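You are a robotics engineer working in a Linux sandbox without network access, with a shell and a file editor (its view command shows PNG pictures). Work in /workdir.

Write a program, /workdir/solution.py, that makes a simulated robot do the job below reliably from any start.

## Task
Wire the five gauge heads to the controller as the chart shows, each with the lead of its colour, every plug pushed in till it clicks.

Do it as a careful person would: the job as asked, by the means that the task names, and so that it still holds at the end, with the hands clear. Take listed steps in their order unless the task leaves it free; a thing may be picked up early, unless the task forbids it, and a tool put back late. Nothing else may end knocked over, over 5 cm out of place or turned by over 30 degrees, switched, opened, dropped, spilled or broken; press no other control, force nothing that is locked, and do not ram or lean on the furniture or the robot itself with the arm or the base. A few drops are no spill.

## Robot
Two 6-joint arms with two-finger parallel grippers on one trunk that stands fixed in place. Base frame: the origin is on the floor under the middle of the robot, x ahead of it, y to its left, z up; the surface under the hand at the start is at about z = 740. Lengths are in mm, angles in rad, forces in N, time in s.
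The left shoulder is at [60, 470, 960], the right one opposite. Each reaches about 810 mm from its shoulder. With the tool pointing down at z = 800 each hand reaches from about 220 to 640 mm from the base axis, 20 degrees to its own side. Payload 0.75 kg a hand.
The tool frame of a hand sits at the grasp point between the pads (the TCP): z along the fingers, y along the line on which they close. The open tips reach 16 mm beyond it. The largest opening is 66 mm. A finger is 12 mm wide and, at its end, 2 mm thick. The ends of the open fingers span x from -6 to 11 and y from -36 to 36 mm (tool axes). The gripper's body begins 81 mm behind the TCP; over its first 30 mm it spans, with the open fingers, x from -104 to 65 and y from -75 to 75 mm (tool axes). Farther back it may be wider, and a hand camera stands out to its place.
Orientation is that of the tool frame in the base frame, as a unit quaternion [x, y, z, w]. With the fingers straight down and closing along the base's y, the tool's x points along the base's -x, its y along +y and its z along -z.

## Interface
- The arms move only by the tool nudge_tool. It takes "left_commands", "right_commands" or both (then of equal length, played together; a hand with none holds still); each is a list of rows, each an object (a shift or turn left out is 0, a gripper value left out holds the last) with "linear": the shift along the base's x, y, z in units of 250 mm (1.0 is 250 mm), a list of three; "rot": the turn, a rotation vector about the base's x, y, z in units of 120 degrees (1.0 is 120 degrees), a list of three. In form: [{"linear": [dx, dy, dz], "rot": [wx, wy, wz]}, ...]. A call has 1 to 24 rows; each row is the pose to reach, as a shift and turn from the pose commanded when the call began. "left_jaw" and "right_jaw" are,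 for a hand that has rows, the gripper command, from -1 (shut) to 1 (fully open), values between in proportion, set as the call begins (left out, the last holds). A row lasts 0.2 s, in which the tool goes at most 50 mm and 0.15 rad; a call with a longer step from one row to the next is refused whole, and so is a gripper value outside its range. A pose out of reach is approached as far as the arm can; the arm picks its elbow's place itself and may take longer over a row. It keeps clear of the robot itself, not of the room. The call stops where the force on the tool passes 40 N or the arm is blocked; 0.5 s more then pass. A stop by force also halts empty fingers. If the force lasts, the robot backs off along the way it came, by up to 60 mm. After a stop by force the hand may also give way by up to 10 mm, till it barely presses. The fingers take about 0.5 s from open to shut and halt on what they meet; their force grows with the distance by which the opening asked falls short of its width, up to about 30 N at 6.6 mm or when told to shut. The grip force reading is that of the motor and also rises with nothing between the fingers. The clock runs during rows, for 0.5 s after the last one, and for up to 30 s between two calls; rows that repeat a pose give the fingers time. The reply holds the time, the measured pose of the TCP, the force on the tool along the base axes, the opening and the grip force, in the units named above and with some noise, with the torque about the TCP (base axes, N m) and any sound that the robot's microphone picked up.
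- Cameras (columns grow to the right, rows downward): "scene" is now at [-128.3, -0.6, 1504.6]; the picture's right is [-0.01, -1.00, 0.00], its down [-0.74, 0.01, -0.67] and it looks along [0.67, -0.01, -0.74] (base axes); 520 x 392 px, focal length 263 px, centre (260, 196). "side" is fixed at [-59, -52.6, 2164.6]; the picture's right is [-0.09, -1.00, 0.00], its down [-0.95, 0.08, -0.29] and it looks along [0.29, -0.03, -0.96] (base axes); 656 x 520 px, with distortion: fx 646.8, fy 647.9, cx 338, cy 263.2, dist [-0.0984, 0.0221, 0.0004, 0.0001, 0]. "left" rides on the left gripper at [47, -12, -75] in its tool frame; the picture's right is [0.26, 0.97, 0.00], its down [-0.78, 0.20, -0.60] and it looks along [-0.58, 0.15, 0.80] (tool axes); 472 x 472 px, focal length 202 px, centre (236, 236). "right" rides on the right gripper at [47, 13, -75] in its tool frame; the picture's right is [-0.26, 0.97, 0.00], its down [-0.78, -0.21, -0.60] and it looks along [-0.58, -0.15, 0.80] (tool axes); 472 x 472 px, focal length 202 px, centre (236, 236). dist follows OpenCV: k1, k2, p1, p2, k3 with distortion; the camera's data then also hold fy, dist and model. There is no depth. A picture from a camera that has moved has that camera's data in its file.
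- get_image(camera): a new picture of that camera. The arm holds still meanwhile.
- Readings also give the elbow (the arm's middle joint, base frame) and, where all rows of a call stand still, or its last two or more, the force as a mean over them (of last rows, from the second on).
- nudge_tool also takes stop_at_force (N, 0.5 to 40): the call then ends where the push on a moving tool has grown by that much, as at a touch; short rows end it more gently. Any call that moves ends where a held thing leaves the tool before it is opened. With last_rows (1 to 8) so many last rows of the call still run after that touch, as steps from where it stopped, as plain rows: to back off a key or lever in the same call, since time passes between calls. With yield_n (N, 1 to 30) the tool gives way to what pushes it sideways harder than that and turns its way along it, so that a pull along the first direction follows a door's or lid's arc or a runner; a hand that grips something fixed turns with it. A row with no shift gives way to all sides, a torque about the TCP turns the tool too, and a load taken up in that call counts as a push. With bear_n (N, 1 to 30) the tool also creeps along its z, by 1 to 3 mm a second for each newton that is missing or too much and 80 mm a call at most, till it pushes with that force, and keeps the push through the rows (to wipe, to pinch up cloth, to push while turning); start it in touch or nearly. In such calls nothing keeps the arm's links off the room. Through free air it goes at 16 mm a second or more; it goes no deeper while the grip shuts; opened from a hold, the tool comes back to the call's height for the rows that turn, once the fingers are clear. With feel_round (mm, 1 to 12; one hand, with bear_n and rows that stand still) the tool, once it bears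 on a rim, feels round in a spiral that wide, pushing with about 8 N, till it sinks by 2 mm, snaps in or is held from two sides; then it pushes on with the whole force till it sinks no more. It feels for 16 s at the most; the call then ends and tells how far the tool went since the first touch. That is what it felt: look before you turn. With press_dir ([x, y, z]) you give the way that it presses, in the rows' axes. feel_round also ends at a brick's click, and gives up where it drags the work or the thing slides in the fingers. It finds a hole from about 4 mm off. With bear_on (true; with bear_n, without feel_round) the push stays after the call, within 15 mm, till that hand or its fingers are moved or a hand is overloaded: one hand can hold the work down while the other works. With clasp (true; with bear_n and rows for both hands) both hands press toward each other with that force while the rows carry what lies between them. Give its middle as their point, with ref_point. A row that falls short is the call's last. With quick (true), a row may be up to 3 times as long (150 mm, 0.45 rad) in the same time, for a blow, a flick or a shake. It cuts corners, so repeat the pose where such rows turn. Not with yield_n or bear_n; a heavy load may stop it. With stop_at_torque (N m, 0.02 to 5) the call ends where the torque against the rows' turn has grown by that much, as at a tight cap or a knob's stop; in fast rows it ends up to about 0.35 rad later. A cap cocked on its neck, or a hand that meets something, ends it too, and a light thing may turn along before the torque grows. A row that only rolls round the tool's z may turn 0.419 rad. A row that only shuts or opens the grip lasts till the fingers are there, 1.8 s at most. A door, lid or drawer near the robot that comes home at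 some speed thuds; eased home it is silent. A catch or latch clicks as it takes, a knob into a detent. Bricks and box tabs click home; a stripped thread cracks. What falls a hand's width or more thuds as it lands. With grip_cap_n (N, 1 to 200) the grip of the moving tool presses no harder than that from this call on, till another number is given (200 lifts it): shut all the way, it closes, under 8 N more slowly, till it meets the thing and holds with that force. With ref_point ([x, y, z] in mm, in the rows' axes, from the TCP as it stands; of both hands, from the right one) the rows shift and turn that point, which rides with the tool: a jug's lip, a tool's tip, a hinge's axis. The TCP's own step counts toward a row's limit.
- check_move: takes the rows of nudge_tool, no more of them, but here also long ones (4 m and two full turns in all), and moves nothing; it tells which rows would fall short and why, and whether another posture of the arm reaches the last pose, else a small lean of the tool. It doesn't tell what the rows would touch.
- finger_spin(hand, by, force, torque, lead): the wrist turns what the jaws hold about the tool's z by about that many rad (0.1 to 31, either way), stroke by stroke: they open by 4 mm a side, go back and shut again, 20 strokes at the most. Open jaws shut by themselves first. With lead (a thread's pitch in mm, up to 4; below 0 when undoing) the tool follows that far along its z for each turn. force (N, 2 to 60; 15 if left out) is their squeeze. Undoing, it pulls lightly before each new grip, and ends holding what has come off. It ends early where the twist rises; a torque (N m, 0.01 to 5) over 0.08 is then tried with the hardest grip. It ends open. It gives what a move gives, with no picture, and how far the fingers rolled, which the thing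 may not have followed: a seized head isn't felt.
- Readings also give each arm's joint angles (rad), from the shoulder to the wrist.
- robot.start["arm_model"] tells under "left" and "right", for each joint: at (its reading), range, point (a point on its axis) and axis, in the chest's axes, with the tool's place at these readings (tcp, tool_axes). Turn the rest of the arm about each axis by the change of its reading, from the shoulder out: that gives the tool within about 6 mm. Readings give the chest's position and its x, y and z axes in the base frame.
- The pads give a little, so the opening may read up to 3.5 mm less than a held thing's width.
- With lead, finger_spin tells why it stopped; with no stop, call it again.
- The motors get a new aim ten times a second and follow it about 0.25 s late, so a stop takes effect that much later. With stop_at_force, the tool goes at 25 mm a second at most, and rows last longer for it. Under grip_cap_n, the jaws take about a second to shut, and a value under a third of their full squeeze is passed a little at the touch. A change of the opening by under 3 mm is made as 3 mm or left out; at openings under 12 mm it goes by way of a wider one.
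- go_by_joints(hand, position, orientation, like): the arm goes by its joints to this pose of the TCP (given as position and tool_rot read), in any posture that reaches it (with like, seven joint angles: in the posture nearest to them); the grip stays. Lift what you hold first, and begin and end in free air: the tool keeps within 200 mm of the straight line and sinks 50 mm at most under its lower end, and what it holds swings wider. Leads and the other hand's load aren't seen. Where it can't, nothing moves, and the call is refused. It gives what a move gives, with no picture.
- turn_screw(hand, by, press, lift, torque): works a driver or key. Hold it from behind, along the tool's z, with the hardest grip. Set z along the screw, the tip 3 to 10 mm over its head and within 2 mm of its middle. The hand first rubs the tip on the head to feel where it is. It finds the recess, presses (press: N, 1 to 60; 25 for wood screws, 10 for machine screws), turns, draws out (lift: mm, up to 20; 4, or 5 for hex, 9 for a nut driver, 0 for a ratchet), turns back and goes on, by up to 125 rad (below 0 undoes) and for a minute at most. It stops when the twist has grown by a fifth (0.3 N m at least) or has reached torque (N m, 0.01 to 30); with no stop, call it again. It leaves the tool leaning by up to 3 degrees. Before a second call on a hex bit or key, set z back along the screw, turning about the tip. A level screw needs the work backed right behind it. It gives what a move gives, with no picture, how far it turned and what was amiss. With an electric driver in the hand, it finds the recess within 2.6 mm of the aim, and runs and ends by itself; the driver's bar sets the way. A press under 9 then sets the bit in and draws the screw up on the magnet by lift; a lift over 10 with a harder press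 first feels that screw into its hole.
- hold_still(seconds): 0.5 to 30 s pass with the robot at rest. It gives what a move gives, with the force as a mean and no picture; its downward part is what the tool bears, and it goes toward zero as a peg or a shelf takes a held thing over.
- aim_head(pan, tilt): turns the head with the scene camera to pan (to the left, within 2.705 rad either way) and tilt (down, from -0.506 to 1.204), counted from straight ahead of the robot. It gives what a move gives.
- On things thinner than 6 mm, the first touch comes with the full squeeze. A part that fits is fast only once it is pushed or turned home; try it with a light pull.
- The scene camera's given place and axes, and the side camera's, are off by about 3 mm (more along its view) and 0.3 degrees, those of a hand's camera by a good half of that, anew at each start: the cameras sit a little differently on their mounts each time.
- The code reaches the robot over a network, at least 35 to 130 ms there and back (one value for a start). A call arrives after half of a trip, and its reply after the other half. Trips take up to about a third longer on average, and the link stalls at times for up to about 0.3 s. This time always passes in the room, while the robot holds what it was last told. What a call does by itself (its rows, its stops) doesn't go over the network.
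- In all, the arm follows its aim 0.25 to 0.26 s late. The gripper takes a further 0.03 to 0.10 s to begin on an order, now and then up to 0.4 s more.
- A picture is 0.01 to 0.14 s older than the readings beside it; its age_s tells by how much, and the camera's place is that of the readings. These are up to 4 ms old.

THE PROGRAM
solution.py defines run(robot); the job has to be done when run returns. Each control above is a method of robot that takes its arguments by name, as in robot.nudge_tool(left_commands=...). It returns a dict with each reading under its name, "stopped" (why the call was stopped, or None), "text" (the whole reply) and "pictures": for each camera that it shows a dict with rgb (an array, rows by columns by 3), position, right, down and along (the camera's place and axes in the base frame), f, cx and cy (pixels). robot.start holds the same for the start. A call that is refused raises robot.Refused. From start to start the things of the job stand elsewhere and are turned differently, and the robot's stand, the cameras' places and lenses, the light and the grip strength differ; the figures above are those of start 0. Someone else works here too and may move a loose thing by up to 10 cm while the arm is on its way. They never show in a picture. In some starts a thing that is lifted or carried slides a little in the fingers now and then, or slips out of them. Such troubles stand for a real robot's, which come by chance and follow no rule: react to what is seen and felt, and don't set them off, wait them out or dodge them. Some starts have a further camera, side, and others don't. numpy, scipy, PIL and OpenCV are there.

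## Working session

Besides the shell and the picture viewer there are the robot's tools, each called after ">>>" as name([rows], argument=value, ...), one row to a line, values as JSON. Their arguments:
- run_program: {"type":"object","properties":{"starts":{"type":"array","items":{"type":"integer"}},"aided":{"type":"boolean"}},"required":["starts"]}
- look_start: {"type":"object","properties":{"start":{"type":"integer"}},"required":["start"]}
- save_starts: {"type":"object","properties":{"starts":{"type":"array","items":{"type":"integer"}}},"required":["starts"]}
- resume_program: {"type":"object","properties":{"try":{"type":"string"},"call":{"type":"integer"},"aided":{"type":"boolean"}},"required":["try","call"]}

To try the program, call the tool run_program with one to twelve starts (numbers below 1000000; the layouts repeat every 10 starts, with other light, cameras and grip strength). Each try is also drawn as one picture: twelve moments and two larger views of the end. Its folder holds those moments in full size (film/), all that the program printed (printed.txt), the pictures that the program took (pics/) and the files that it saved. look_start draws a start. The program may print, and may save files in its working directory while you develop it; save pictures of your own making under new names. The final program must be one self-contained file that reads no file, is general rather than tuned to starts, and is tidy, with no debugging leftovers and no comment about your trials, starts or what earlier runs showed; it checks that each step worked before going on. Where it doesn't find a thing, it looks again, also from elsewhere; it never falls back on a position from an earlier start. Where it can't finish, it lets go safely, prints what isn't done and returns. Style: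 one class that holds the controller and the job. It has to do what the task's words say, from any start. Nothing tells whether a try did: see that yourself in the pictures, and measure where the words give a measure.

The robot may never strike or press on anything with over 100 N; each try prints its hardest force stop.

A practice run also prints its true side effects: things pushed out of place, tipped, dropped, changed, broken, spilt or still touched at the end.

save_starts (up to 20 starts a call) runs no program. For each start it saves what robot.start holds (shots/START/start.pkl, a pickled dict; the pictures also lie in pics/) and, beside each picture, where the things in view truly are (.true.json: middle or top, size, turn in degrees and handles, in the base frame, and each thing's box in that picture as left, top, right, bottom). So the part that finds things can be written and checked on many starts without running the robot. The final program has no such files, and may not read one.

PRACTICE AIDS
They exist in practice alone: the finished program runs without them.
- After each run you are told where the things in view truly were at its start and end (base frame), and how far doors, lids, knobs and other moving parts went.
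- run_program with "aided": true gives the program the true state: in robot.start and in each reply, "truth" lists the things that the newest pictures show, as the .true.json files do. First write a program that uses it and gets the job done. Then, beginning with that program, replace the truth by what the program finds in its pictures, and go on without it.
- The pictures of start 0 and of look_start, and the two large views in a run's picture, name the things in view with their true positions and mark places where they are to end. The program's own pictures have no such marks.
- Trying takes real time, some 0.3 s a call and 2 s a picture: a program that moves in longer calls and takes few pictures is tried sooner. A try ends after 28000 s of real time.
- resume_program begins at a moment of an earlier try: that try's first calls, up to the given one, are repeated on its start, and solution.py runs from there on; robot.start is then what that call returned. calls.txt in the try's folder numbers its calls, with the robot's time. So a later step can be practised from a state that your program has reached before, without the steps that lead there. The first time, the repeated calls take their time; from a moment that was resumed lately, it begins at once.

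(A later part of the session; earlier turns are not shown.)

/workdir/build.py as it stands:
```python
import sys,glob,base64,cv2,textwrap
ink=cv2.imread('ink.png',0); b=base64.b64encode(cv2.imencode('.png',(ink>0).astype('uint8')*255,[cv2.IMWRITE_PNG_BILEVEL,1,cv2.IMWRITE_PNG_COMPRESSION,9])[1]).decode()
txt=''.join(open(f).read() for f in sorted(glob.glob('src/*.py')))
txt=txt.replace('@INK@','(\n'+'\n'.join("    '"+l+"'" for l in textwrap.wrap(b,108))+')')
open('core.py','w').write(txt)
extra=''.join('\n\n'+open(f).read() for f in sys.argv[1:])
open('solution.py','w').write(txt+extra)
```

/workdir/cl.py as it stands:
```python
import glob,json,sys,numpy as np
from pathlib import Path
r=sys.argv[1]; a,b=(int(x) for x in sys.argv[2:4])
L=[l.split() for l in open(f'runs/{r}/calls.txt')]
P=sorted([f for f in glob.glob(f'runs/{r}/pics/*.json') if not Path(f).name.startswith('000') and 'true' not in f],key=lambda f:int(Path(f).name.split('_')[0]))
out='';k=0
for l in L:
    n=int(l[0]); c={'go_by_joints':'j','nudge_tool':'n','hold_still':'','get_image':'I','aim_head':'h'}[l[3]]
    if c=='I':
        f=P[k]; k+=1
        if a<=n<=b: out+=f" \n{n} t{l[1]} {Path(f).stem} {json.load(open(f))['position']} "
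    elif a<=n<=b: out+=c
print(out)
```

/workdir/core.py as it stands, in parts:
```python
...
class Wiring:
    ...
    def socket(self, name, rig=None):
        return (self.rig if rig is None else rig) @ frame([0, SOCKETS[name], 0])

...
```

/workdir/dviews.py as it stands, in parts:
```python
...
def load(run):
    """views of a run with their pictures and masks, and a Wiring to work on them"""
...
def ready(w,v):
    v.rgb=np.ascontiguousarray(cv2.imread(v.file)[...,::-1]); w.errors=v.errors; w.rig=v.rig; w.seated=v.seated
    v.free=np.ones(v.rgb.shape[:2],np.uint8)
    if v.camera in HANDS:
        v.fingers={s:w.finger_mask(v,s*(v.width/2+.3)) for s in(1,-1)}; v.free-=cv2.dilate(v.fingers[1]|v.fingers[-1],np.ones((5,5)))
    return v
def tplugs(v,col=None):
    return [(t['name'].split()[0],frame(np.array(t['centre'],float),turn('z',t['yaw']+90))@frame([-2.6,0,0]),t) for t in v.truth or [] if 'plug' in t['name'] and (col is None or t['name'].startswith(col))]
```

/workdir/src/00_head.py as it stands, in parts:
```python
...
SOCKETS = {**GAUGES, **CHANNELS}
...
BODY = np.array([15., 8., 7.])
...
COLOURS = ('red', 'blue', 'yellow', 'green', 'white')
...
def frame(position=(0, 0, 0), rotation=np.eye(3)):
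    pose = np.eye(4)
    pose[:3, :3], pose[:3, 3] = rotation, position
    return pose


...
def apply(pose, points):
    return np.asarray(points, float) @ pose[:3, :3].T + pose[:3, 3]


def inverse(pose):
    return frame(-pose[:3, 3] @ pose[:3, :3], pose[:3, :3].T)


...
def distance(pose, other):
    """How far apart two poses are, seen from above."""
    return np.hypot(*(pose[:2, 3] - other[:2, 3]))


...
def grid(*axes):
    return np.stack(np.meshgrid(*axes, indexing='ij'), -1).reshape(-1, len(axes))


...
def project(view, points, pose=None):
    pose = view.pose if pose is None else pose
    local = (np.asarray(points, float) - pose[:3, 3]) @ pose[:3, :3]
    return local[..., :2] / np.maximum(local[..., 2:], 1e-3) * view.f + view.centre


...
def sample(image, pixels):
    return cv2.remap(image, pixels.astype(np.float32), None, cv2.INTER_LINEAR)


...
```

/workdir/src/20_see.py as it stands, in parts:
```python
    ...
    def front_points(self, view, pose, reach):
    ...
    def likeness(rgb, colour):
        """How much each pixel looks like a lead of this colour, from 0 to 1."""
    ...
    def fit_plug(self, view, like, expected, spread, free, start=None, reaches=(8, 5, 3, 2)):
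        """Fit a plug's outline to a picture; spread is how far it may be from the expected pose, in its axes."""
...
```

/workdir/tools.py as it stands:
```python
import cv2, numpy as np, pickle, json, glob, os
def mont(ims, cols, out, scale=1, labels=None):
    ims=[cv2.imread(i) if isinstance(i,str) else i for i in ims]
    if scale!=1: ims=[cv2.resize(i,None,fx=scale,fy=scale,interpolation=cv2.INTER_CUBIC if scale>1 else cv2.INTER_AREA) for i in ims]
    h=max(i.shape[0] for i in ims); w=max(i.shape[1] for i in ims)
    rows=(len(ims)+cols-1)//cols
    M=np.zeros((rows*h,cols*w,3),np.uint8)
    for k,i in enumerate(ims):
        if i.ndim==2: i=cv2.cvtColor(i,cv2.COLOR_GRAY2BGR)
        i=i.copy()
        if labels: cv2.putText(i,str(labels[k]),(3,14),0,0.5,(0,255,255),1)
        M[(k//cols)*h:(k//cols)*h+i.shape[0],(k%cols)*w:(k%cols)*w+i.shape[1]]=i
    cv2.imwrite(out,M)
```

```bash
cd /workdir && f=$(grep -l "INSPECT white CH3 4.7" runs/01*/log.txt); echo $f; grep -A14 "INSPECT white CH3 4.7" $f | cut -c1-250; grep -h -e MISSED -e "CLICKED.*S" runs/01[3-6]*/log.txt | cut -c1-300 | sed 's/.*|//' 
```

```text
runs/013_start101/log.txt
[2305 t3158 r6006] INSPECT white CH3 4.7 q1.00 [(array([496.4, -57.7, 795. ]), -6.0, 90, [788.0, 802.0])]
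[2308 t3163 r6012] grip right 0 -> 15.1 at [487.1 -61.2 805.9] F [-11.5, -15.0, 4.3]
[2318 t3171 r6028] STOP stopped (right hand): the force on the tool passed its limit at 40 N (the readings are fro [array([378., 412., 982.]), array([491., -61., 806.])]
[2322 t3175 r6035] STOP stopped (right hand): the force on the tool passed its limit at 40 N (the readings are fro [array([378., 412., 982.]), array([491., -61., 807.])]
[2326 t3179 r6041] MISSED [0. 0.] | 7.0 7.1 7.6 8.3 10.1 10.6 10.8 10.9 11.1 10.8S 10.9 11.2 11.2 10.7S 10.9 11.1 11.3 10.7
[2327 t3180 r6043] grip right 27 -> 26.9 at [492.5 -61.  807.8] F [-3.0, -4.5, -0.6]
[2331 t3184 r6049] INSPECT white CH3 0.9 q1.00 [(array([499.4, -58.9, 795. ]), -2.0, 90, [788.0, 802.0])]
[2334 t3187 r6052] INSPECT red CH2 4.0 q0.99 [(array([497.4, -16.8, 795. ]), -4.0, 91, [787.0, 802.0])]
[2340 t3196 r6063] grip right 0 -> 15.3 at [488.7 -18.7 807.5] F [-12.5, -19.8, 4.4]
[2349 t3203 r6076] STOP stopped (right hand): the force on the tool passed its limit at 40 N (the readings are fro [array([378., 412., 982.]), array([492., -19., 808.])]
[2352 t3206 r6080] STOP stopped (right hand): the force on the tool passed its limit at 40 N (the readings are fro [array([378., 412., 982.]), array([492., -19., 808.])]
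[2355 t3209 r6085] STOP stopped (right hand): the force on the tool passed its limit at 40 N (the readings are fro [array([378., 412., 982.]), array([492., -19., 808.])]
[2356 t3210 r6087] MISSED [0. 0.] | 7.3 7.4 7.5 8.3 10.1 10.1 10.5 10.7 10.6S 10.6 10.5 10.6S 10.6 10.7 10.7S 10.5
[2357 t3211 r6088] grip right 27 -> 26.9 at [492.2 -19.4 808.1] F [-5.2, -6.6, -0.5]
[2361 t3216 r6094] INSPECT red CH2 0.9 q0.99 [(array([499.4, -18. , 795. ]), 0.0, 90, [788.0, 802.0])]
 -1.6(-0.2,0.6) 0.2(-0.6,0.2) 0.4(-0.5,0.1) 2.0 2.5 4.7 5.7 6.0 6.4 6.8 6.9 7.1S 7.4 7.6 8.6 10.6! 11.2 10.9
 -1.4(0.4,-0.2) -1.2(0.2,-0.2) -0.6(0.2,-0.0) -0.2(0.3,-0.2) -0.4(0.4,0.2)
 -3.6(-2.1,0.7) -2.7(-2.9,0.1) -2.7(-2.9,-0.0) -2.7(-2.9,-0.2) -2.6(-3.0,-0.3) -3.1(-3.0,-0.1)
 -4.2(-0.4,1.0) -3.9(-0.4,1.0) -3.8(-0.5,0.9) -3.7(-0.5,0.7) -4.0(-0.4,0.9)
 -2.4(0.1,0.6) -2.3(0.2,0.5) -2.2(0.1,0.5) -2.2(0.2,0.5) -2.3(0.3,0.6)
 -4.8(-2.0,-0.5) -4.8(-2.3,-0.5) -4.7(-2.3,-0.8) -4.6(-2.5,-0.9) -4.8(-2.3,-0.7)
 -1.3(-0.2,-0.5) -1.2(-0.1,-0.6) -1.1(-0.2,-0.7) -1.0(-0.2,-0.7) -1.1(-0.0,-0.5)
 -2.3(-0.8,1.2) 0.4(-0.2,0.8) 2.9 4.8 5.1 5.3 5.5 7.5 12.0 14.7 16.7 17.0 18.4 19.0 20.9 21.5 23.1 23.7 25.8 26.0 26.9 26.9 27.0 26.7
 -2.2(0.8,-0.2) 0.3(1.1,0.4) 2.8 5.5 8.4 10.9 12.4 12.7 16.1 16.2 16.2 16.5 17.7 18.0 18.5 18.5 18.7 18.6 18.8 18.2
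 -2.1(-0.6,1.4) -0.0(-0.9,2.4) 2.1 4.1 5.8 7.6 10.3 11.3 12.4 12.6 14.2 14.6 16.8 16.9 17.0 17.4 19.2 19.5 19.5 19.4 19.6 19.7 19.4
 -1.6(0.8,0.8) 1.4(1.1,0.8) 4.3 7.0 9.1 11.7 12.5 12.7 14.7 15.3 17.3 17.6 18.7 18.7 19.1 20.0 20.2 20.2 20.5 20.5 20.5 20.2
 7.0 7.1 7.6 8.3 10.1 10.6 10.8 10.9 11.1 10.8S 10.9 11.2 11.2 10.7S 10.9 11.1 11.3 10.7
 7.3 7.4 7.5 8.3 10.1 10.1 10.5 10.7 10.6S 10.6 10.5 10.6S 10.6 10.7 10.7S 10.5
 -2.5(0.3,0.7) -0.6(0.7,-0.1) 0.9(0.1,-0.4) 1.8 2.0 2.6 5.1 5.7 6.3 7.0 8.5 8.7 9.5 9.9S 10.0 10.0 11.5! 11.6 11.5
 -1.0(0.1,0.8) 0.3(-0.3,0.4) 0.5(-0.5,0.3) 1.4(-0.5,0.5) 2.2 4.2 4.7 4.9 5.7 5.8 6.2 6.7 6.7S 6.8 6.9 6.8S 7.0 7.2 8.0S 8.0
 -2.8(-0.9,-0.3) -0.6(0.8,0.2) 0.0(0.5,-0.0) 0.1(0.5,-0.2) 0.2(0.7,-0.3) 0.1(0.3,-0.1)
 -1.7(0.3,0.7) -1.5(0.4,0.6) -0.1(0.1,0.6) 0.4(0.0,0.6) 2.2 2.9 3.4 3.6 4.2S 4.3 4.5 4.7S 4.7 4.9 5.6S 5.4
 -1.9(-0.5,0.9) 0.2(0.5,0.4) 0.6(0.6,0.3) 1.3(0.2,0.3) 4.2 5.1 5.4 5.7 6.3 6.7 8.5S 8.6 8.9 11.0! 11.0 10.9
 -0.9(0.1,0.3) 1.4(0.0,0.6) 3.7 5.9 8.3 10.8 12.1 12.3 17.1 17.2 22.5 22.7 25.9 26.0 25.9 26.0 26.1 26.1 26.0 26.1 25.7
 -1.9(-0.8,0.3) -0.8(-0.4,0.2) -0.3(-0.0,0.1) 0.8(0.0,0.1) 1.4(-0.0,0.1) 4.0 4.7 5.1 5.7 5.8S 5.9 6.0 10.1! 10.0S 10.0
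 -2.5(0.5,0.2) -1.0(-0.3,0.7) -0.6(-0.3,0.7) 0.5(-0.0,0.7) 0.7(-0.0,0.8) 3.1 4.8 5.1 5.5 6.2 10.1! 10.3S 9.9
 -1.8(-0.1,1.0) -1.0(-0.4,0.4) -0.7(-0.4,0.3) 1.1(-0.2,0.3) 2.3 4.2 4.3 4.6 5.5S 5.6 6.0S 5.9 10.0! 10.2S 10.1
 -1.1(-0.2,0.4) -0.7(-0.4,0.3) 0.7(-0.4,0.5) 1.2(-0.4,0.4) 4.0 5.2 5.3 5.9 6.2 6.3 6.5 6.4S 6.5 6.6 6.8 6.8S 6.7 6.9 7.1S 6.9
 -2.4(0.8,0.7) -0.1(-0.1,0.7) 1.0(-0.7,0.5) 1.2(-0.7,0.4) 1.3(-0.8,0.3) 1.8 2.5 4.9 6.4 7.3 7.8 7.8S 7.9 9.6 11.7! 11.7 11.5
 -2.8(-0.0,0.3) -0.7(-0.4,0.3) 0.1(-0.5,0.2) 0.7(-0.4,-0.1) 1.4(-0.4,0.1) 3.7 5.1 5.4 5.7 6.4 6.7 7.1 9.2S 9.6 9.7 9.9 13.2! 13.5 13.1
 -2.7(1.8,1.2) -2.6(2.4,0.0) -2.7(2.5,-0.3) -2.7(2.7,-0.4) -2.8(2.7,-0.4)
 -3.3(1.7,-0.5) -3.5(2.9,-1.2) -3.4(3.3,-1.5) -3.5(3.3,-1.6) -3.6(3.4,-1.5)
 -3.2(2.2,0.6) -3.3(3.4,-0.6) -3.2(3.6,-0.9) -3.2(3.5,-1.0) -3.3(4.0,-0.8)
 -1.2(-0.4,-0.1) -0.3(0.7,0.1) -0.3(0.7,0.0) 0.5(0.4,0.2) 0.7(0.4,0.1) 3.8 5.1 5.1 5.6 6.2S 6.3 6.4 10.5! 10.5 10.2
 -0.4(-0.1,1.2) 0.7(-0.3,1.0) 1.1(-0.5,1.0) 2.8 3.8 4.3 4.5 4.8 5.4 6.4 6.7 6.8 6.7S 7.1 7.1 7.2 7.0S 7.2 7.3 7.1S 7.0
 -2.4(0.9,-0.1) -1.4(0.8,0.4) -0.7(0.6,0.5) 1.1(0.3,0.5) 3.3 4.2 4.3 4.7 5.7S 5.8 9.1!S 9.3 9.4
 -1.8(-0.7,0.8) -0.1(0.7,0.4) 0.3(0.6,0.2) 2.0 3.9 4.6 5.6 5.7 6.3 9.6!S 9.9 9.9
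 -0.4(0.6,1.3) -0.0(0.5,1.3) 1.4(0.4,1.2) 2.0 4.1 4.6 5.5 5.7 6.0S 5.9 6.0S 6.3 10.6! 10.9 10.7
```

```bash
cd /workdir && cat > t40.py <<'EOF'
import sys,copy
from dviews import *
np.set_printoptions(precision=2,suppress=True,linewidth=200)
def measure(w,v,spread):
    seat=w.socket(v.name)@frame([-BODY[0],0,0]); like=w.likeness(v.rgb,v.colour); fits=[]
    for out in (0,5,10):
        f=w.fit_plug(v,like,seat@frame([-out,0,0]),spread,v.free,reaches=(4,3,2))
        if f is not None: fits.append(f)
    if not fits: return np.full(3,np.nan),0,0
    f=max(fits,key=lambda f:f.quality); return apply(inverse(seat)@f.pose,[15,0,0])-[15,0,0],f.quality,f.shown
R=[]
for r in sys.argv[1:]:
    w,V=load(r)
    for v in V:
        if getattr(v,'kind','')!='inspect': continue
        ready(w,v)
        a=measure(w,v,[5,1.,.25,.02,.02,.04])
        pose=inverse(w.rig)@v.pose; points,pixels,sc=w.front_points(v,pose,3)
        near=[px-project(v,p,pose) for p,px in zip(points,pixels) if abs(p[1]-SOCKETS[v.name])<50 and p[2]>0]
        if near: v.centre=v.centre+np.median(near,0)
        c=measure(w,v,[5,1.,.25,.02,.02,.04])
        T=min(tplugs(v,v.colour),key=lambda t:distance(t[1],w.socket(v.name)))
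        if abs(T[2]['centre'][0]-502.5)<.6 and c[1]>.4 and abs(T[2]['centre'][2]-795)<3: R.append((a[0][0],c[0][0],len(near),c[1],c[2]))
        if c[1]>.4 and(not near or abs(c[0][0])>.5 or abs(T[2]['centre'][0]-502.5)>.6): print(r[-3:],v.n,v.name,v.colour,len(near),a[0],c[0],'q%.2f s%.2f'%c[1:],T[2]['centre'],T[2]['yaw'])
R=np.array(R); print(len(R),R.mean(0),R.std(0),R.min(0),R.max(0))
EOF
python t40.py 014_start11{0,1,2,3,4,5,6,7,8,9} 013_start10{0,1,2,3,4,5,6,7,8,9}
```

```text
111 748 C yellow 1 [-0.82  0.64 -0.41] [-0.56  0.48 -0.35] q0.93 s1.00 [502.0, 110.0, 795.0] -90.0
112 642 E white 1 [-0.39  0.76  0.51] [-0.57 -0.14  0.47] q0.99 s1.00 [502.0, -300.0, 795.0] -90.0
112 664 C yellow 1 [-0.63 -0.32 -0.06] [-0.67  0.42 -0.07] q1.00 s1.00 [502.0, 110.0, 795.0] -90.0
115 662 E white 1 [-0.99 -1.08  0.33] [-0.6  -0.28  0.37] q0.94 s1.00 [502.0, -300.0, 795.0] -90.0
115 665 D green 1 [-0.51 -0.75  0.08] [-0.65 -0.14  0.07] q0.71 s1.00 [502.0, -230.0, 795.0] -91.0
115 684 C yellow 1 [-0.74 -0.07 -0.21] [-0.56  0.48 -0.16] q0.99 s1.00 [503.0, 110.0, 795.0] -90.0
117 902 CH5 green 3 [-0.91 -0.35  0.08] [-0.76 -0.09  0.1 ] q1.00 s1.00 [502.0, -194.0, 794.0] -91.0
118 767 CH3 white 4 [-0.29 -0.41  0.3 ] [-0.5   0.16  0.23] q1.00 s1.00 [502.0, -60.0, 795.0] -91.0
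118 770 CH2 red 4 [-0.5  -0.61  0.3 ] [-0.7   0.12  0.25] q0.99 s1.00 [502.0, -18.0, 795.0] -91.0
118 774 CH1 yellow 2 [-1.07  0.3   0.66] [-1.14  0.08  0.65] q1.00 s1.00 [502.0, 24.0, 794.0] -90.0
118 777 C yellow 1 [-0.33  0.36 -0.11] [-0.62  0.41 -0.24] q0.95 s1.00 [502.0, 110.0, 795.0] -91.0
119 627 E white 1 [-0.63  0.42 -0.1 ] [-0.62 -0.12 -0.08] q0.92 s1.00 [502.0, -200.0, 795.0] -90.0
119 649 C yellow 1 [-0.07 -0.54 -0.04] [-0.62  0.45 -0.19] q0.99 s1.00 [502.0, 210.0, 795.0] -90.0
100 679 CH5 green 3 [-0.32 -0.04  0.67] [-0.5  -0.21  0.64] q1.00 s1.00 [502.0, -194.0, 795.0] -91.0
101 1121 CH2 red 4 [-0.87 -0.15  0.19] [-0.69 -0.39  0.27] q0.97 s1.00 [502.0, -19.0, 795.0] -86.0
101 1140 B blue 1 [-0.69  0.65  0.24] [-0.52  0.32  0.27] q0.87 s1.00 [502.0, 180.0, 795.0] -90.0
101 2293 E white 1 [-1.48 -0.21 -0.81] [-1.18 -0.07 -0.79] q0.67 s1.00 [502.0, -300.0, 795.0] -91.0
101 2305 CH3 white 4 [-4.13  0.38  0.39] [-3.93  0.61  0.43] q1.00 s1.00 [499.0, -58.0, 795.0] -96.0
101 2334 CH2 red 4 [-3.63  0.18  0.16] [-3.32  0.33  0.23] q0.98 s1.00 [500.0, -17.0, 795.0] -94.0
101 2371 C yellow 1 [-0.36  0.83 -0.09] [-0.5   0.19 -0.15] q0.95 s1.00 [503.0, 110.0, 795.0] -90.0
101 2641 E white 1 [-1.71  0.61 -0.17] [-1.64  0.73 -0.16] q0.98 s1.00 [501.0, -298.0, 795.0] -97.0
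101 2666 C yellow 1 [-0.35  0.82 -0.23] [-0.58  0.14 -0.27] q0.97 s1.00 [503.0, 110.0, 795.0] -90.0
102 787 E white 1 [-0.36  0.31  0.45] [-0.58 -0.1   0.42] q0.97 s1.00 [502.0, -300.0, 795.0] -90.0
102 793 CH5 green 3 [-0.39  0.14  0.51] [-0.56 -0.3   0.46] q0.98 s1.00 [502.0, -144.0, 795.0] -90.0
102 796 CH4 blue 4 [-0.56  0.22  0.41] [-0.58 -0.2   0.38] q0.97 s1.00 [502.0, -102.0, 795.0] -90.0
102 812 C yellow 1 [-0.68 -0.5   0.05] [-0.57  0.45  0.1 ] q1.00 s1.00 [502.0, 110.0, 795.0] -90.0
102 1112 E white 1 [-0.66  0.26  0.13] [-0.64 -0.18  0.11] q0.99 s1.00 [502.0, -300.0, 795.0] -90.0
102 1118 CH5 green 3 [-0.43  0.21  0.53] [-0.58 -0.29  0.49] q1.00 s1.00 [502.0, -144.0, 795.0] -90.0
102 1137 C yellow 1 [-0.84 -0.33  0.08] [-0.57  0.65 -0.1 ] q1.00 s1.00 [502.0, 110.0, 795.0] -91.0
102 1423 E white 1 [-0.58  0.47  0.13] [-0.69  0.13  0.17] q0.89 s1.00 [502.0, -300.0, 795.0] -90.0
102 1432 CH4 blue 4 [-0.64  0.3   0.39] [-0.52 -0.19  0.42] q0.91 s1.00 [502.0, -102.0, 795.0] -90.0
102 1448 C yellow 1 [-0.59 -0.42 -0.1 ] [-0.63  0.41 -0.24] q0.93 s1.00 [502.0, 110.0, 795.0] -91.0
103 657 B blue 1 [-5.74 -0.66  0.42] [-5.87  0.55  0.52] q0.94 s1.00 [497.0, 81.0, 796.0] -91.0
103 682 E white 1 [-1.4   0.61 -0.02] [-1.65  0.22 -0.11] q0.89 s1.00 [502.0, -399.0, 794.0] -93.0
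104 932 C yellow 1 [-0.5  -0.55  0.19] [-0.88  0.39  0.05] q0.96 s1.00 [502.0, 110.0, 795.0] -90.0
104 938 A red 1 [-0.55 -0.66 -0.15] [-0.66  0.04 -0.16] q0.95 s1.00 [502.0, 250.0, 795.0] -89.0
104 1232 C yellow 1 [-0.56 -0.57  0.22] [-0.81  0.19 -0.01] q0.99 s1.00 [502.0, 110.0, 795.0] -89.0
104 1238 A red 1 [-0.49 -0.57 -0.04] [-0.66  0.17 -0.14] q0.94 s1.00 [502.0, 250.0, 795.0] -89.0
104 1520 E white 1 [-1.47  1.11 -0.06] [-1.54  0.68 -0.06] q0.90 s1.00 [502.0, -298.0, 795.0] -96.0
104 1526 CH5 green 3 [0.06 0.16 0.57] [-0.53 -0.27  0.41] q0.95 s1.00 [502.0, -144.0, 795.0] -90.0
104 1532 CH3 white 4 [0.   1.03 0.58] [-0.58  0.44  0.55] q0.90 s1.00 [502.0, -59.0, 795.0] -93.0
104 1545 C yellow 1 [-0.65 -0.84  0.02] [-0.9  -0.01 -0.03] q1.00 s1.00 [502.0, 109.0, 795.0] -88.0
104 1551 A red 1 [-0.4  -0.69 -0.02] [-0.69  0.14 -0.1 ] q0.94 s1.00 [502.0, 250.0, 795.0] -89.0
105 585 E white 1 [-0.8  -0.65  0.09] [-0.54 -0.04  0.23] q0.78 s1.00 [502.0, -300.0, 795.0] -90.0
105 765 D green 1 [-1.27 -0.5   0.31] [-1.16 -0.16  0.32] q0.85 s1.00 [502.0, -229.0, 794.0] -92.0
105 853 E white 1 [-1.04 -0.83  0.39] [-0.74 -0.16  0.4 ] q0.83 s1.00 [502.0, -300.0, 795.0] -90.0
105 856 D green 1 [-2.02 -0.74 -0.31] [-1.19 -0.06  0.15] q0.73 s1.00 [502.0, -229.0, 794.0] -92.0
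105 862 CH4 blue 4 [-0.34 -0.26  0.59] [-0.93  0.09  0.46] q0.96 s1.00 [502.0, -102.0, 795.0] -92.0
105 875 C yellow 1 [-0.74 -0.13 -0.18] [-0.51  0.48 -0.24] q0.99 s1.00 [502.0, 110.0, 795.0] -90.0
106 965 C yellow 1 [-1.28  0.1  -0.26] [-0.94  0.25 -0.  ] q0.93 s1.00 [502.0, 160.0, 795.0] -89.0
106 971 A red 1 [-0.9   0.38 -0.13] [-0.53  0.23 -0.01] q0.89 s1.00 [503.0, 300.0, 795.0] -90.0
107 650 C yellow 1 [-0.45  0.18  0.08] [-0.66  0.32  0.07] q0.94 s1.00 [502.0, 60.0, 795.0] -90.0
107 653 B blue 1 [-0.89  0.53 -0.13] [-0.79  0.38 -0.12] q0.85 s1.00 [502.0, 130.0, 795.0] -89.0
107 656 A red 1 [-0.95  0.51 -0.08] [-0.51  0.33  0.02] q0.87 s1.00 [502.0, 200.0, 795.0] -90.0
109 949 C yellow 1 [-0.44 -0.93 -0.09] [-0.62  0.31 -0.16] q1.00 s1.00 [502.0, 210.0, 795.0] -90.0
109 1361 C yellow 1 [-0.53 -0.85  0.05] [-0.52  0.36  0.03] q1.00 s1.00 [502.0, 210.0, 795.0] -90.0
109 1649 C yellow 1 [-0.45 -0.82  0.09] [-0.55  0.22  0.07] q1.00 s1.00 [502.0, 210.0, 795.0] -90.0
291 [-0.26 -0.32  2.19  0.95  1.  ] [0.4  0.25 1.32 0.05 0.  ] [-2.02 -1.65  1.    0.67  1.  ] [0.79 0.22 4.   1.   1.  ]
```

```bash
cd /workdir && python cl.py 017_start127 100 730 | grep -v "^ *$" | grep j | cut -c1-110; echo; python cl.py 017_start123 100 970 | grep j | cut -c1-120; for s in 121 122 125 126 128 129 120; do echo $s; python cl.py 017_start$s 100 970 | grep -E "jn+j|nnj| nj?n" | grep j | cut -c1-120; done
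```

```text
160 t231.8 188_right [371.3, -182.6, 847.4] njjjjjjjjjjjjjjjjjjnnn 
201 t280.3 232_right [376.8, -269.3, 857.0] njjjjjjjjjjjjjjjjjnnnn 
260 t349.0 295_right [367.9, -16.2, 843.0] njjjjjjjjjjjjjjjjjnnnn 
301 t396.4 338_left [365.1, 40.9, 851.0] njjjjjjjjjjjjjjjjjjjnnn 
348 t450.4 388_left [370.0, 179.9, 854.8] njjjjjjjjjjjjjjjjjjjnnnn 
400 t507.0 442_right [370.6, -56.3, 850.8] njjjjjjjjjjjjjjjjjjnnn 
453 t569.1 497_right [384.9, -341.9, 862.7] njjjjjjjjjjjjjjjjjnnnjnn 
500 t624.9 546_right [373.2, -95.9, 849.2] njjjjjjjjjjjjjjjjjjnnn 
545 t679.4 592_right [368.6, -141.4, 847.8] njjjjjjjjjjjjjjjjjnnnn 
589 t727.9 638_left [366.6, 107.0, 848.3] njjjjjjjjjjjjjjjjjjnnnn 
672 t808.4 723_right [377.3, -268.8, 859.1] njjjjjjjjjjjjjjjjjjjnnn 

273 t399.8 310_left [386.8, -1.3, 862.1] njjjjjjjjjjjjjjjjjjjnn 
302 t428.4 340_left [385.0, -1.1, 862.4] njjjjjjjjjjjjjjjjjjjjnnnn 
349 t483.6 390_right [374.9, -62.0, 857.5] njjjjjjjjjjjjjjjjjjnnnn 
382 t524.5 424_right [354.7, -363.8, 857.9] nnnnnjnn 
415 t571.6 459_right [378.3, -314.5, 865.5] njjjjjjjjjjjjjjjjjjjjjjnnnn 
469 t635.3 515_right [379.5, -227.1, 860.0] njjjjjjjjjjjjjjjjjjnnnn 
523 t700.6 571_left [372.3, 134.4, 848.3] njjjjjjjjjjjjjjjjjjjjjnnnn 
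683 t918.0 736_right [360.1, -102.6, 854.7] njjjjjjjjjjjjjjjjjjjjjjjjjjjjjjnnn 
740 t984.9 794_right [384.4, -380.8, 867.6] njjjjjjjjjjjjjjjjjnnn 
786 t1038.2 841_right [372.7, -145.2, 851.3] njjjjjjjjjjjjjjjjjjnnn 
834 t1096.3 890_left [370.5, 67.6, 847.5] njjjjjjjjjjjjjjjjjjjjjnnnn 
880 t1147.4 937_right [377.9, -185.5, 859.1] njjjjjjjjjjjjjjjjjjnnn 
907 t1172.3 964_right [415.3, -342.6, 933.7] nnnnnjjjjjjjjjjjjjjjjjjjjjjnnn 
121
474 t596.1 519_left [301.8, 19.6, 840.8] nnnnnjnn 
122
125
126
128
129
120
695 t874.6 747_right [375.8, -26.4, 859.9] njjjjjjjjjjjjjjjjjjjjjjjjjnjnnn 
```

```bash
cd /workdir && python cl.py 017_start127 415 700 | cut -c1-100 | awk 'NR<12 || NR>22'; python - <<'EOF'
import cv2,glob,numpy as np
from pathlib import Path
fs=sorted(glob.glob('runs/017_start127/pics/*.png'),key=lambda f:int(Path(f).name.split('_')[0]))
fs=[f for f in fs if 470<int(Path(f).name.split('_')[0])<530]; print(fs)
ims=[cv2.imread(f) for f in fs[-8:]]
while len(ims)<8: ims.append(ims[0]*0)
cv2.imwrite('tmp/a.png',np.vstack([np.hstack(ims[:4]),np.hstack(ims[4:])]))
EOF
```

```text
jjjjjnnn 
424 t530.6 467_right [343.8, -413.3, 1067.0] n 
427 t534.9 470_left [347.1, 100.5, 1067.9] n 
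430 t540.9 473_left [376.0, 591.4, 1056.8] n 
433 t544.1 476_left [346.3, 398.6, 1059.3] n 
436 t547.3 479_right [405.6, -408.8, 1011.0] nn 
440 t554.4 484_right [364.6, -189.8, 857.0] nnnn 
446 t561.9 490_right [367.4, -186.3, 894.1] nn 
450 t566.8 494_right [378.1, -341.1, 883.6] n 
453 t569.1 497_right [384.9, -341.9, 862.7] njjjjjjjjjjjjjjjjjnnnjnn 
479 t594.3 524_left [346.5, 101.1, 1067.5] nnn 
573 t710.3 621_left [360.0, 204.5, 835.7] nnnnnnn 
582 t720.3 631_left [360.2, 205.5, 876.5] nn 
586 t725.6 635_left [359.5, 106.5, 869.7] n 
589 t727.9 638_left [366.6, 107.0, 848.3] njjjjjjjjjjjjjjjjjjnnnn 
614 t752.4 663_right [411.7, -369.1, 933.9] n 
617 t754.7 666_right [412.4, -297.7, 933.8] n 
620 t756.7 669_right [400.5, -320.7, 931.8] n 
623 t759.0 673_right [422.4, -269.0, 933.8] n 
626 t761.2 676_right [411.4, -209.6, 933.8] n 
629 t763.5 679_right [412.2, -169.0, 932.7] n 
632 t765.8 682_right [410.9, -126.4, 933.2] n 
635 t768.1 685_right [412.3, -84.1, 933.9] n 
638 t770.4 688_right [411.6, -42.9, 934.3] nn 
642 t777.5 692_left [406.7, 71.1, 934.9] n 
645 t779.8 695_left [407.6, 140.9, 929.2] n 
648 t782.1 698_left [407.1, 212.9, 934.7] nn 
652 t786.6 702_right [406.1, -409.5, 1011.4] nn 
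656 t792.1 706_right [359.8, -252.5, 847.7] nnnnnnn 
665 t802.5 716_right [361.5, -251.5, 887.3] nn 
669 t806.1 720_right [368.6, -269.9, 877.6] n 
672 t808.4 723_right [377.3, -268.8, 859.1] njjjjjjjjjjjjjjjjjjjnnn 
697 t830.7 748_right [412.8, -367.6, 935.3] n 
700 t833.0 751_right [411.9, -298.0, 931.7] 
['runs/017_start127/pics/473_left.png', 'runs/017_start127/pics/476_left.png', 'runs/017_start127/pics/479_right.png', 'runs/017_start127/pics/484_right.png', 'runs/017_start127/pics/490_right.png', 'runs/017_start127/pics/494_right.png', 'runs/017_start127/pics/497_right.png', 'runs/017_start127/pics/524_left.png', 'runs/017_start127/pics/529_right.png']
```

View /workdir/tmp/a.png

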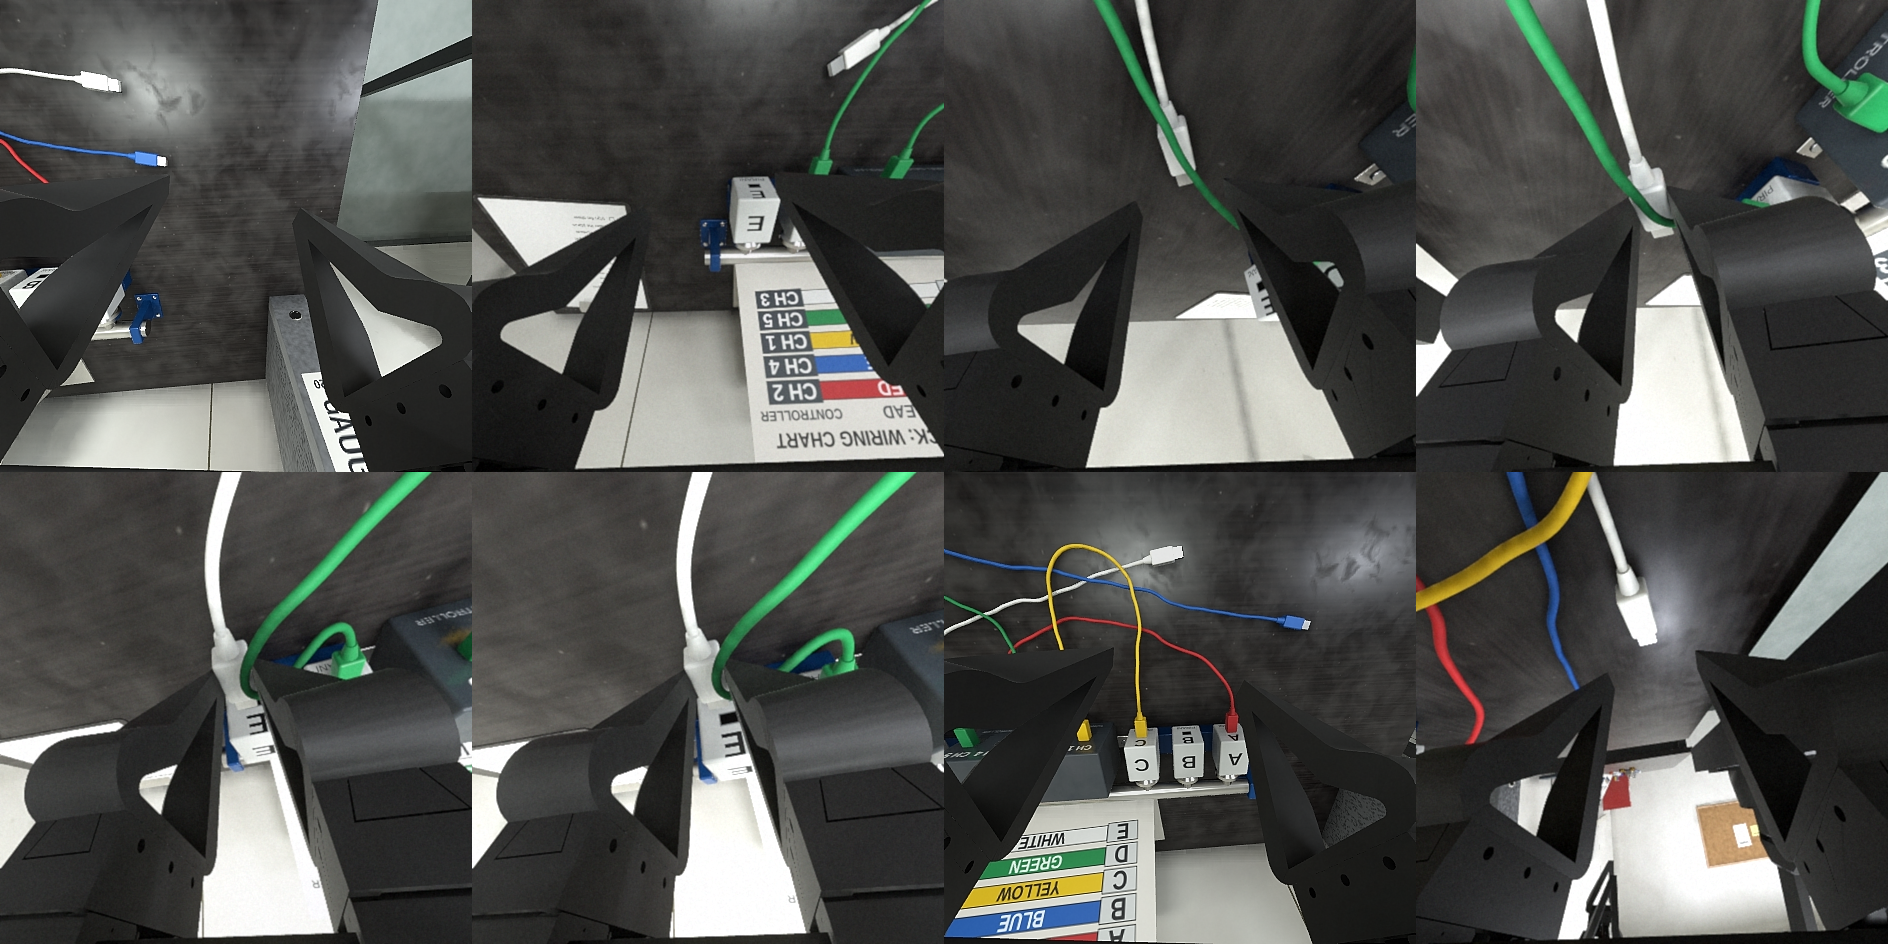

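```bash
cd /workdir
cp solution.py tmp/solution_017.py; sed -n 470,478p runs/017_start127/calls.txt; cat > e11.py <<'EOF'
def run(robot):
    def move(d,n,jaw=None):
        rows=[{'linear':(np.array(d)*k/n/250).tolist()} for k in range(1,n+1)]
        r=robot.nudge_tool(right_commands=rows,**({} if jaw is None else {'right_jaw':jaw}))
        print(d,r['right_position'],r['right_wrist_force'],r['stopped'],r.get('heard'))
        robot.get_image(camera='right'); robot.get_image(camera='scene')
    print(robot.start['right_position'],robot.start['right_grip_width'])
    robot.get_image(camera='right'); robot.get_image(camera='scene')
    move([-14,0,42],4)
    move([0,0,0],3,1)
    move([-10,0,35],4)
    move([-10,0,35],4)
EOF
python build.py e11.py
```

```text
470 583.5 s go_by_joints
471 584.3 s go_by_joints
472 585.3 s nudge_tool
473 586.9 s nudge_tool
474 588.6 s nudge_tool
475 589.5 s go_by_joints
476 590.7 s nudge_tool
477 593.1 s nudge_tool
478 594.2 s hold_still
```

>>> resume_program(try="017_start127", call=472, aided=true)

```text
start 127: the program ran to its end; ended at 592 s after 14 calls; force stops 0; side effects: none; picture: runs/018_start127/film.png
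truly, at the start (base frame, mm): red gauge lead middle [342.0, -139.0, 743.0]; red gauge plug middle [308.0, 135.0, 748.0], turned 14.0 degrees; red gauge plug middle [359.0, -416.0, 747.0], turned -176.0 degrees; blue gauge lead middle [297.0, 30.0, 744.0]; blue gauge plug middle [361.0, 298.0, 747.0], turned -10.0 degrees; blue gauge plug middle [253.0, -240.0, 747.0], turned -178.0 degrees; yellow gauge lead middle [469.0, -127.0, 743.0]; yellow gauge plug middle [393.0, 139.0, 747.0], turned 18.0 degrees; yellow gauge plug middle [530.0, -396.0, 747.0], turned -169.0 degrees; green gauge lead middle [425.0, -14.0, 743.0]; green gauge plug middle [442.0, 261.0, 747.0], turned 1.0 degrees; green gauge plug middle [405.0, -289.0, 747.0], turned 176.0 degrees; white gauge lead middle [279.0, -16.0, 743.0]; white gauge plug middle [272.0, 254.0, 747.0], turned -8.0 degrees; white gauge plug middle [320.0, -283.0, 747.0], turned 178.0 degrees
truly, at the end (base frame, mm): red gauge lead middle [389.0, 30.0, 762.0]; red gauge plug middle [503.0, 200.0, 795.0], turned -90.0 degrees; red gauge plug middle [502.0, -68.0, 795.0], turned -90.0 degrees; blue gauge lead middle [306.0, 27.0, 743.0]; blue gauge plug middle [361.0, 298.0, 747.0], turned -10.0 degrees; blue gauge plug middle [252.0, -244.0, 747.0], turned 173.0 degrees; yellow gauge lead middle [359.0, 11.0, 767.0]; yellow gauge plug middle [502.0, 60.0, 795.0], turned -90.0 degrees; yellow gauge plug middle [502.0, -26.0, 795.0], turned -90.0 degrees; green gauge lead middle [412.0, -221.0, 789.0]; green gauge plug middle [502.0, -194.0, 795.0], turned -90.0 degrees; green gauge plug middle [501.0, -281.0, 796.0], turned -88.0 degrees; white gauge lead middle [353.0, -151.0, 755.0]; white gauge plug middle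 [275.0, 112.0, 747.0], turned 9.0 degrees; white gauge plug middle [502.0, -350.0, 795.0], turned -90.0 degrees; wiring chart middle [762.0, -140.0, 873.0], turned -86.0 degrees
[499.2, -347.5, 808.0] 27.0
[-14, 0, 42] [486.3, -347.1, 840.7] [13.0, 5.5, -8.7] None None
[0, 0, 0] [486.6, -347.9, 843.4] [12.8, 4.9, -6.8] None None
[-10, 0, 35] [475.1, -346.9, 871.6] [14.1, 6.2, -11.5] None None
[-10, 0, 35] [466.3, -347.9, 910.7] [0.9, 0.8, -8.9] None None
```

```bash
cd /workdir; python - <<'EOF'
import cv2,glob,numpy as np
from pathlib import Path
fs=sorted(glob.glob('runs/018_start127/pics/*.png'),key=lambda f:int(Path(f).name.split('_')[0]))[-10:]; print(fs)
R=[cv2.resize(cv2.imread(f),(400,400)) for f in fs if 'right' in f]; S=[cv2.resize(cv2.imread(f)[130:250,270:390],(400,400),interpolation=cv2.INTER_CUBIC) for f in fs if 'scene' in f]
cv2.imwrite('tmp/a.png',np.vstack([np.hstack(R),np.hstack(S)]))
EOF
```

```text
['runs/018_start127/pics/520_right.png', 'runs/018_start127/pics/521_scene.png', 'runs/018_start127/pics/523_right.png', 'runs/018_start127/pics/524_scene.png', 'runs/018_start127/pics/526_right.png', 'runs/018_start127/pics/527_scene.png', 'runs/018_start127/pics/529_right.png', 'runs/018_start127/pics/530_scene.png', 'runs/018_start127/pics/532_right.png', 'runs/018_start127/pics/533_scene.png']
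```

View /workdir/tmp/a.png

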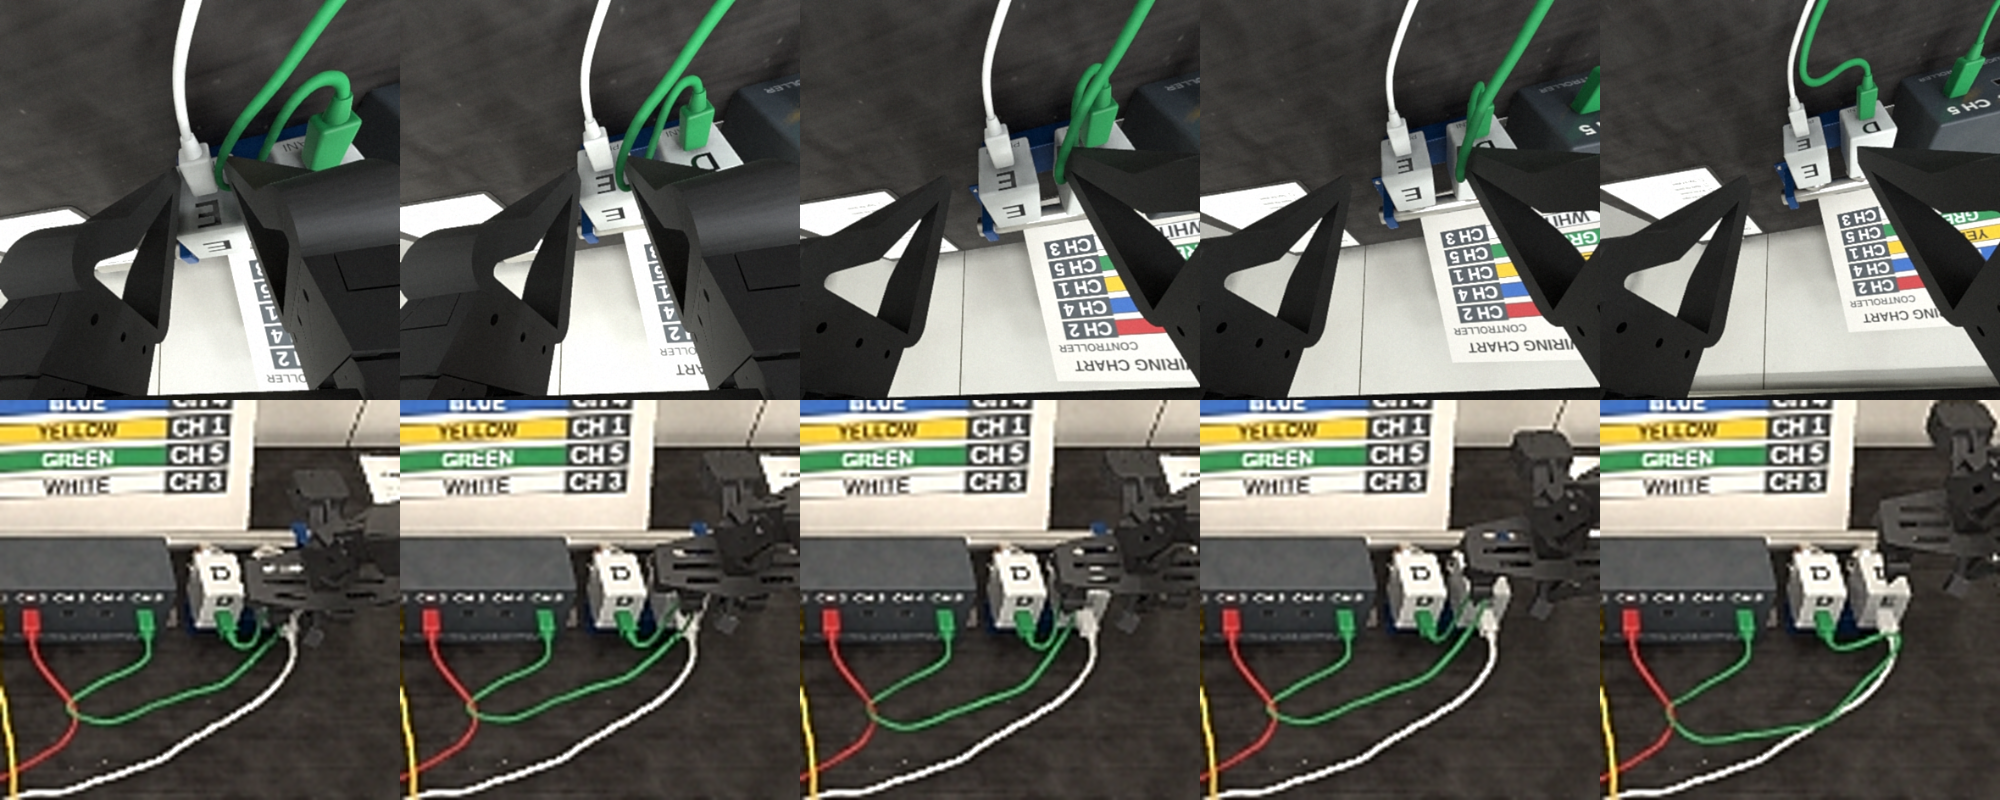

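```bash
cd /workdir && cat > t41.py <<'EOF'
import sys,copy
from dviews import *
np.set_printoptions(precision=2,suppress=True,linewidth=200)
def shares(w,v,pose):
    px=project(v,apply(pose,grid(np.arange(-14,22,1.5),np.arange(-6,6.1,1),[7])))[None]
    ok=sample(v.free,px)>0
    return np.array([sample(w.likeness(v.rgb,c),px)[ok].mean() for c in COLOURS]) if ok.any() else np.zeros(5),ok.mean()
def shares2(w,v,pose):
    px=project(v,apply(pose,grid(np.arange(-14,13,1.5),np.arange(-6,6.1,1),[7])))[None]
    ok=sample(v.free,px)>0
    return np.array([sample(w.likeness(v.rgb,c),px)[ok].mean() for c in COLOURS]) if ok.any() else np.zeros(5),ok.mean()
R=[];ims=[]
for r in sys.argv[1:]:
    w,V=load(r); prev=None
    for v in V:
        if getattr(v,'kind','')=='held' and getattr(prev,'kind','')=='close':
            ready(w,v); pose=v.expected if v.fit is None else v.fit.pose
            s,ok=shares2(w,v,pose); k=COLOURS.index(v.colour); own=s[k]; s[k]=0; R.append((s.max(),own,ok))
            if s.max()>.03:
                print(r[-3:],v.n,v.colour,'own %.2f ok %.2f'%(own,ok),s); im=cv2.resize(v.rgb[110:290,146:326,::-1],(240,240)); cv2.putText(im,f'{r[-3:]} {v.n} {s.max():.2f}',(2,14),0,.5,(255,0,255),1); ims.append(im)
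        prev=v
R=np.array(R); print(len(R),R.mean(0),R.min(0))
ims=ims[:24]
while len(ims)%6: ims.append(ims[0]*0)
cv2.imwrite('tmp/a.png',np.vstack([np.hstack(ims[k:k+6]) for k in range(0,len(ims),6)]))
EOF
python t41.py 014_start11{0,1,2,3,4,5,6,7,8,9} 013_start10{0,1,2,3,4,5,6,7,8,9}
```

```text
110 94 red own 0.94 ok 0.88 [0.   0.   0.   0.   0.06]
110 389 red own 0.66 ok 0.83 [0.   0.   0.   0.   0.74]
116 298 yellow own 0.99 ok 0.85 [0.   0.   0.   0.   0.08]
117 818 yellow own 0.71 ok 0.86 [0.   0.   0.   0.   0.41]
118 137 green own 0.61 ok 0.89 [0.29 0.   0.04 0.   0.  ]
101 783 green own 0.69 ok 0.85 [0.   0.   0.32 0.   0.  ]
101 837 blue own 0.93 ok 0.84 [0.   0.   0.   0.   0.08]
101 1255 yellow own 0.24 ok 0.91 [0.08 0.   0.   0.   0.11]
101 1621 yellow own 0.60 ok 0.86 [0.3 0.  0.  0.  0. ]
101 1971 red own 0.17 ok 0.84 [0.   0.   0.   0.   0.49]
104 1166 yellow own 1.00 ok 0.90 [0.   0.   0.   0.   0.13]
104 1361 yellow own 0.77 ok 0.70 [0.  0.  0.  0.  0.1]
104 1450 yellow own 0.82 ok 0.85 [0.   0.   0.   0.   0.09]
105 235 green own 0.62 ok 0.86 [0.   0.   0.   0.   0.94]
106 336 yellow own 1.00 ok 0.71 [0.   0.   0.   0.   0.08]
108 280 yellow own 0.99 ok 0.82 [0.  0.  0.  0.  0.1]
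109 263 green own 0.99 ok 0.89 [0.   0.   0.   0.   0.09]
109 1050 white own 0.35 ok 0.86 [0.   0.32 0.   0.   0.  ]
307 [0.02 0.97 0.84] [0.   0.   0.08]
```

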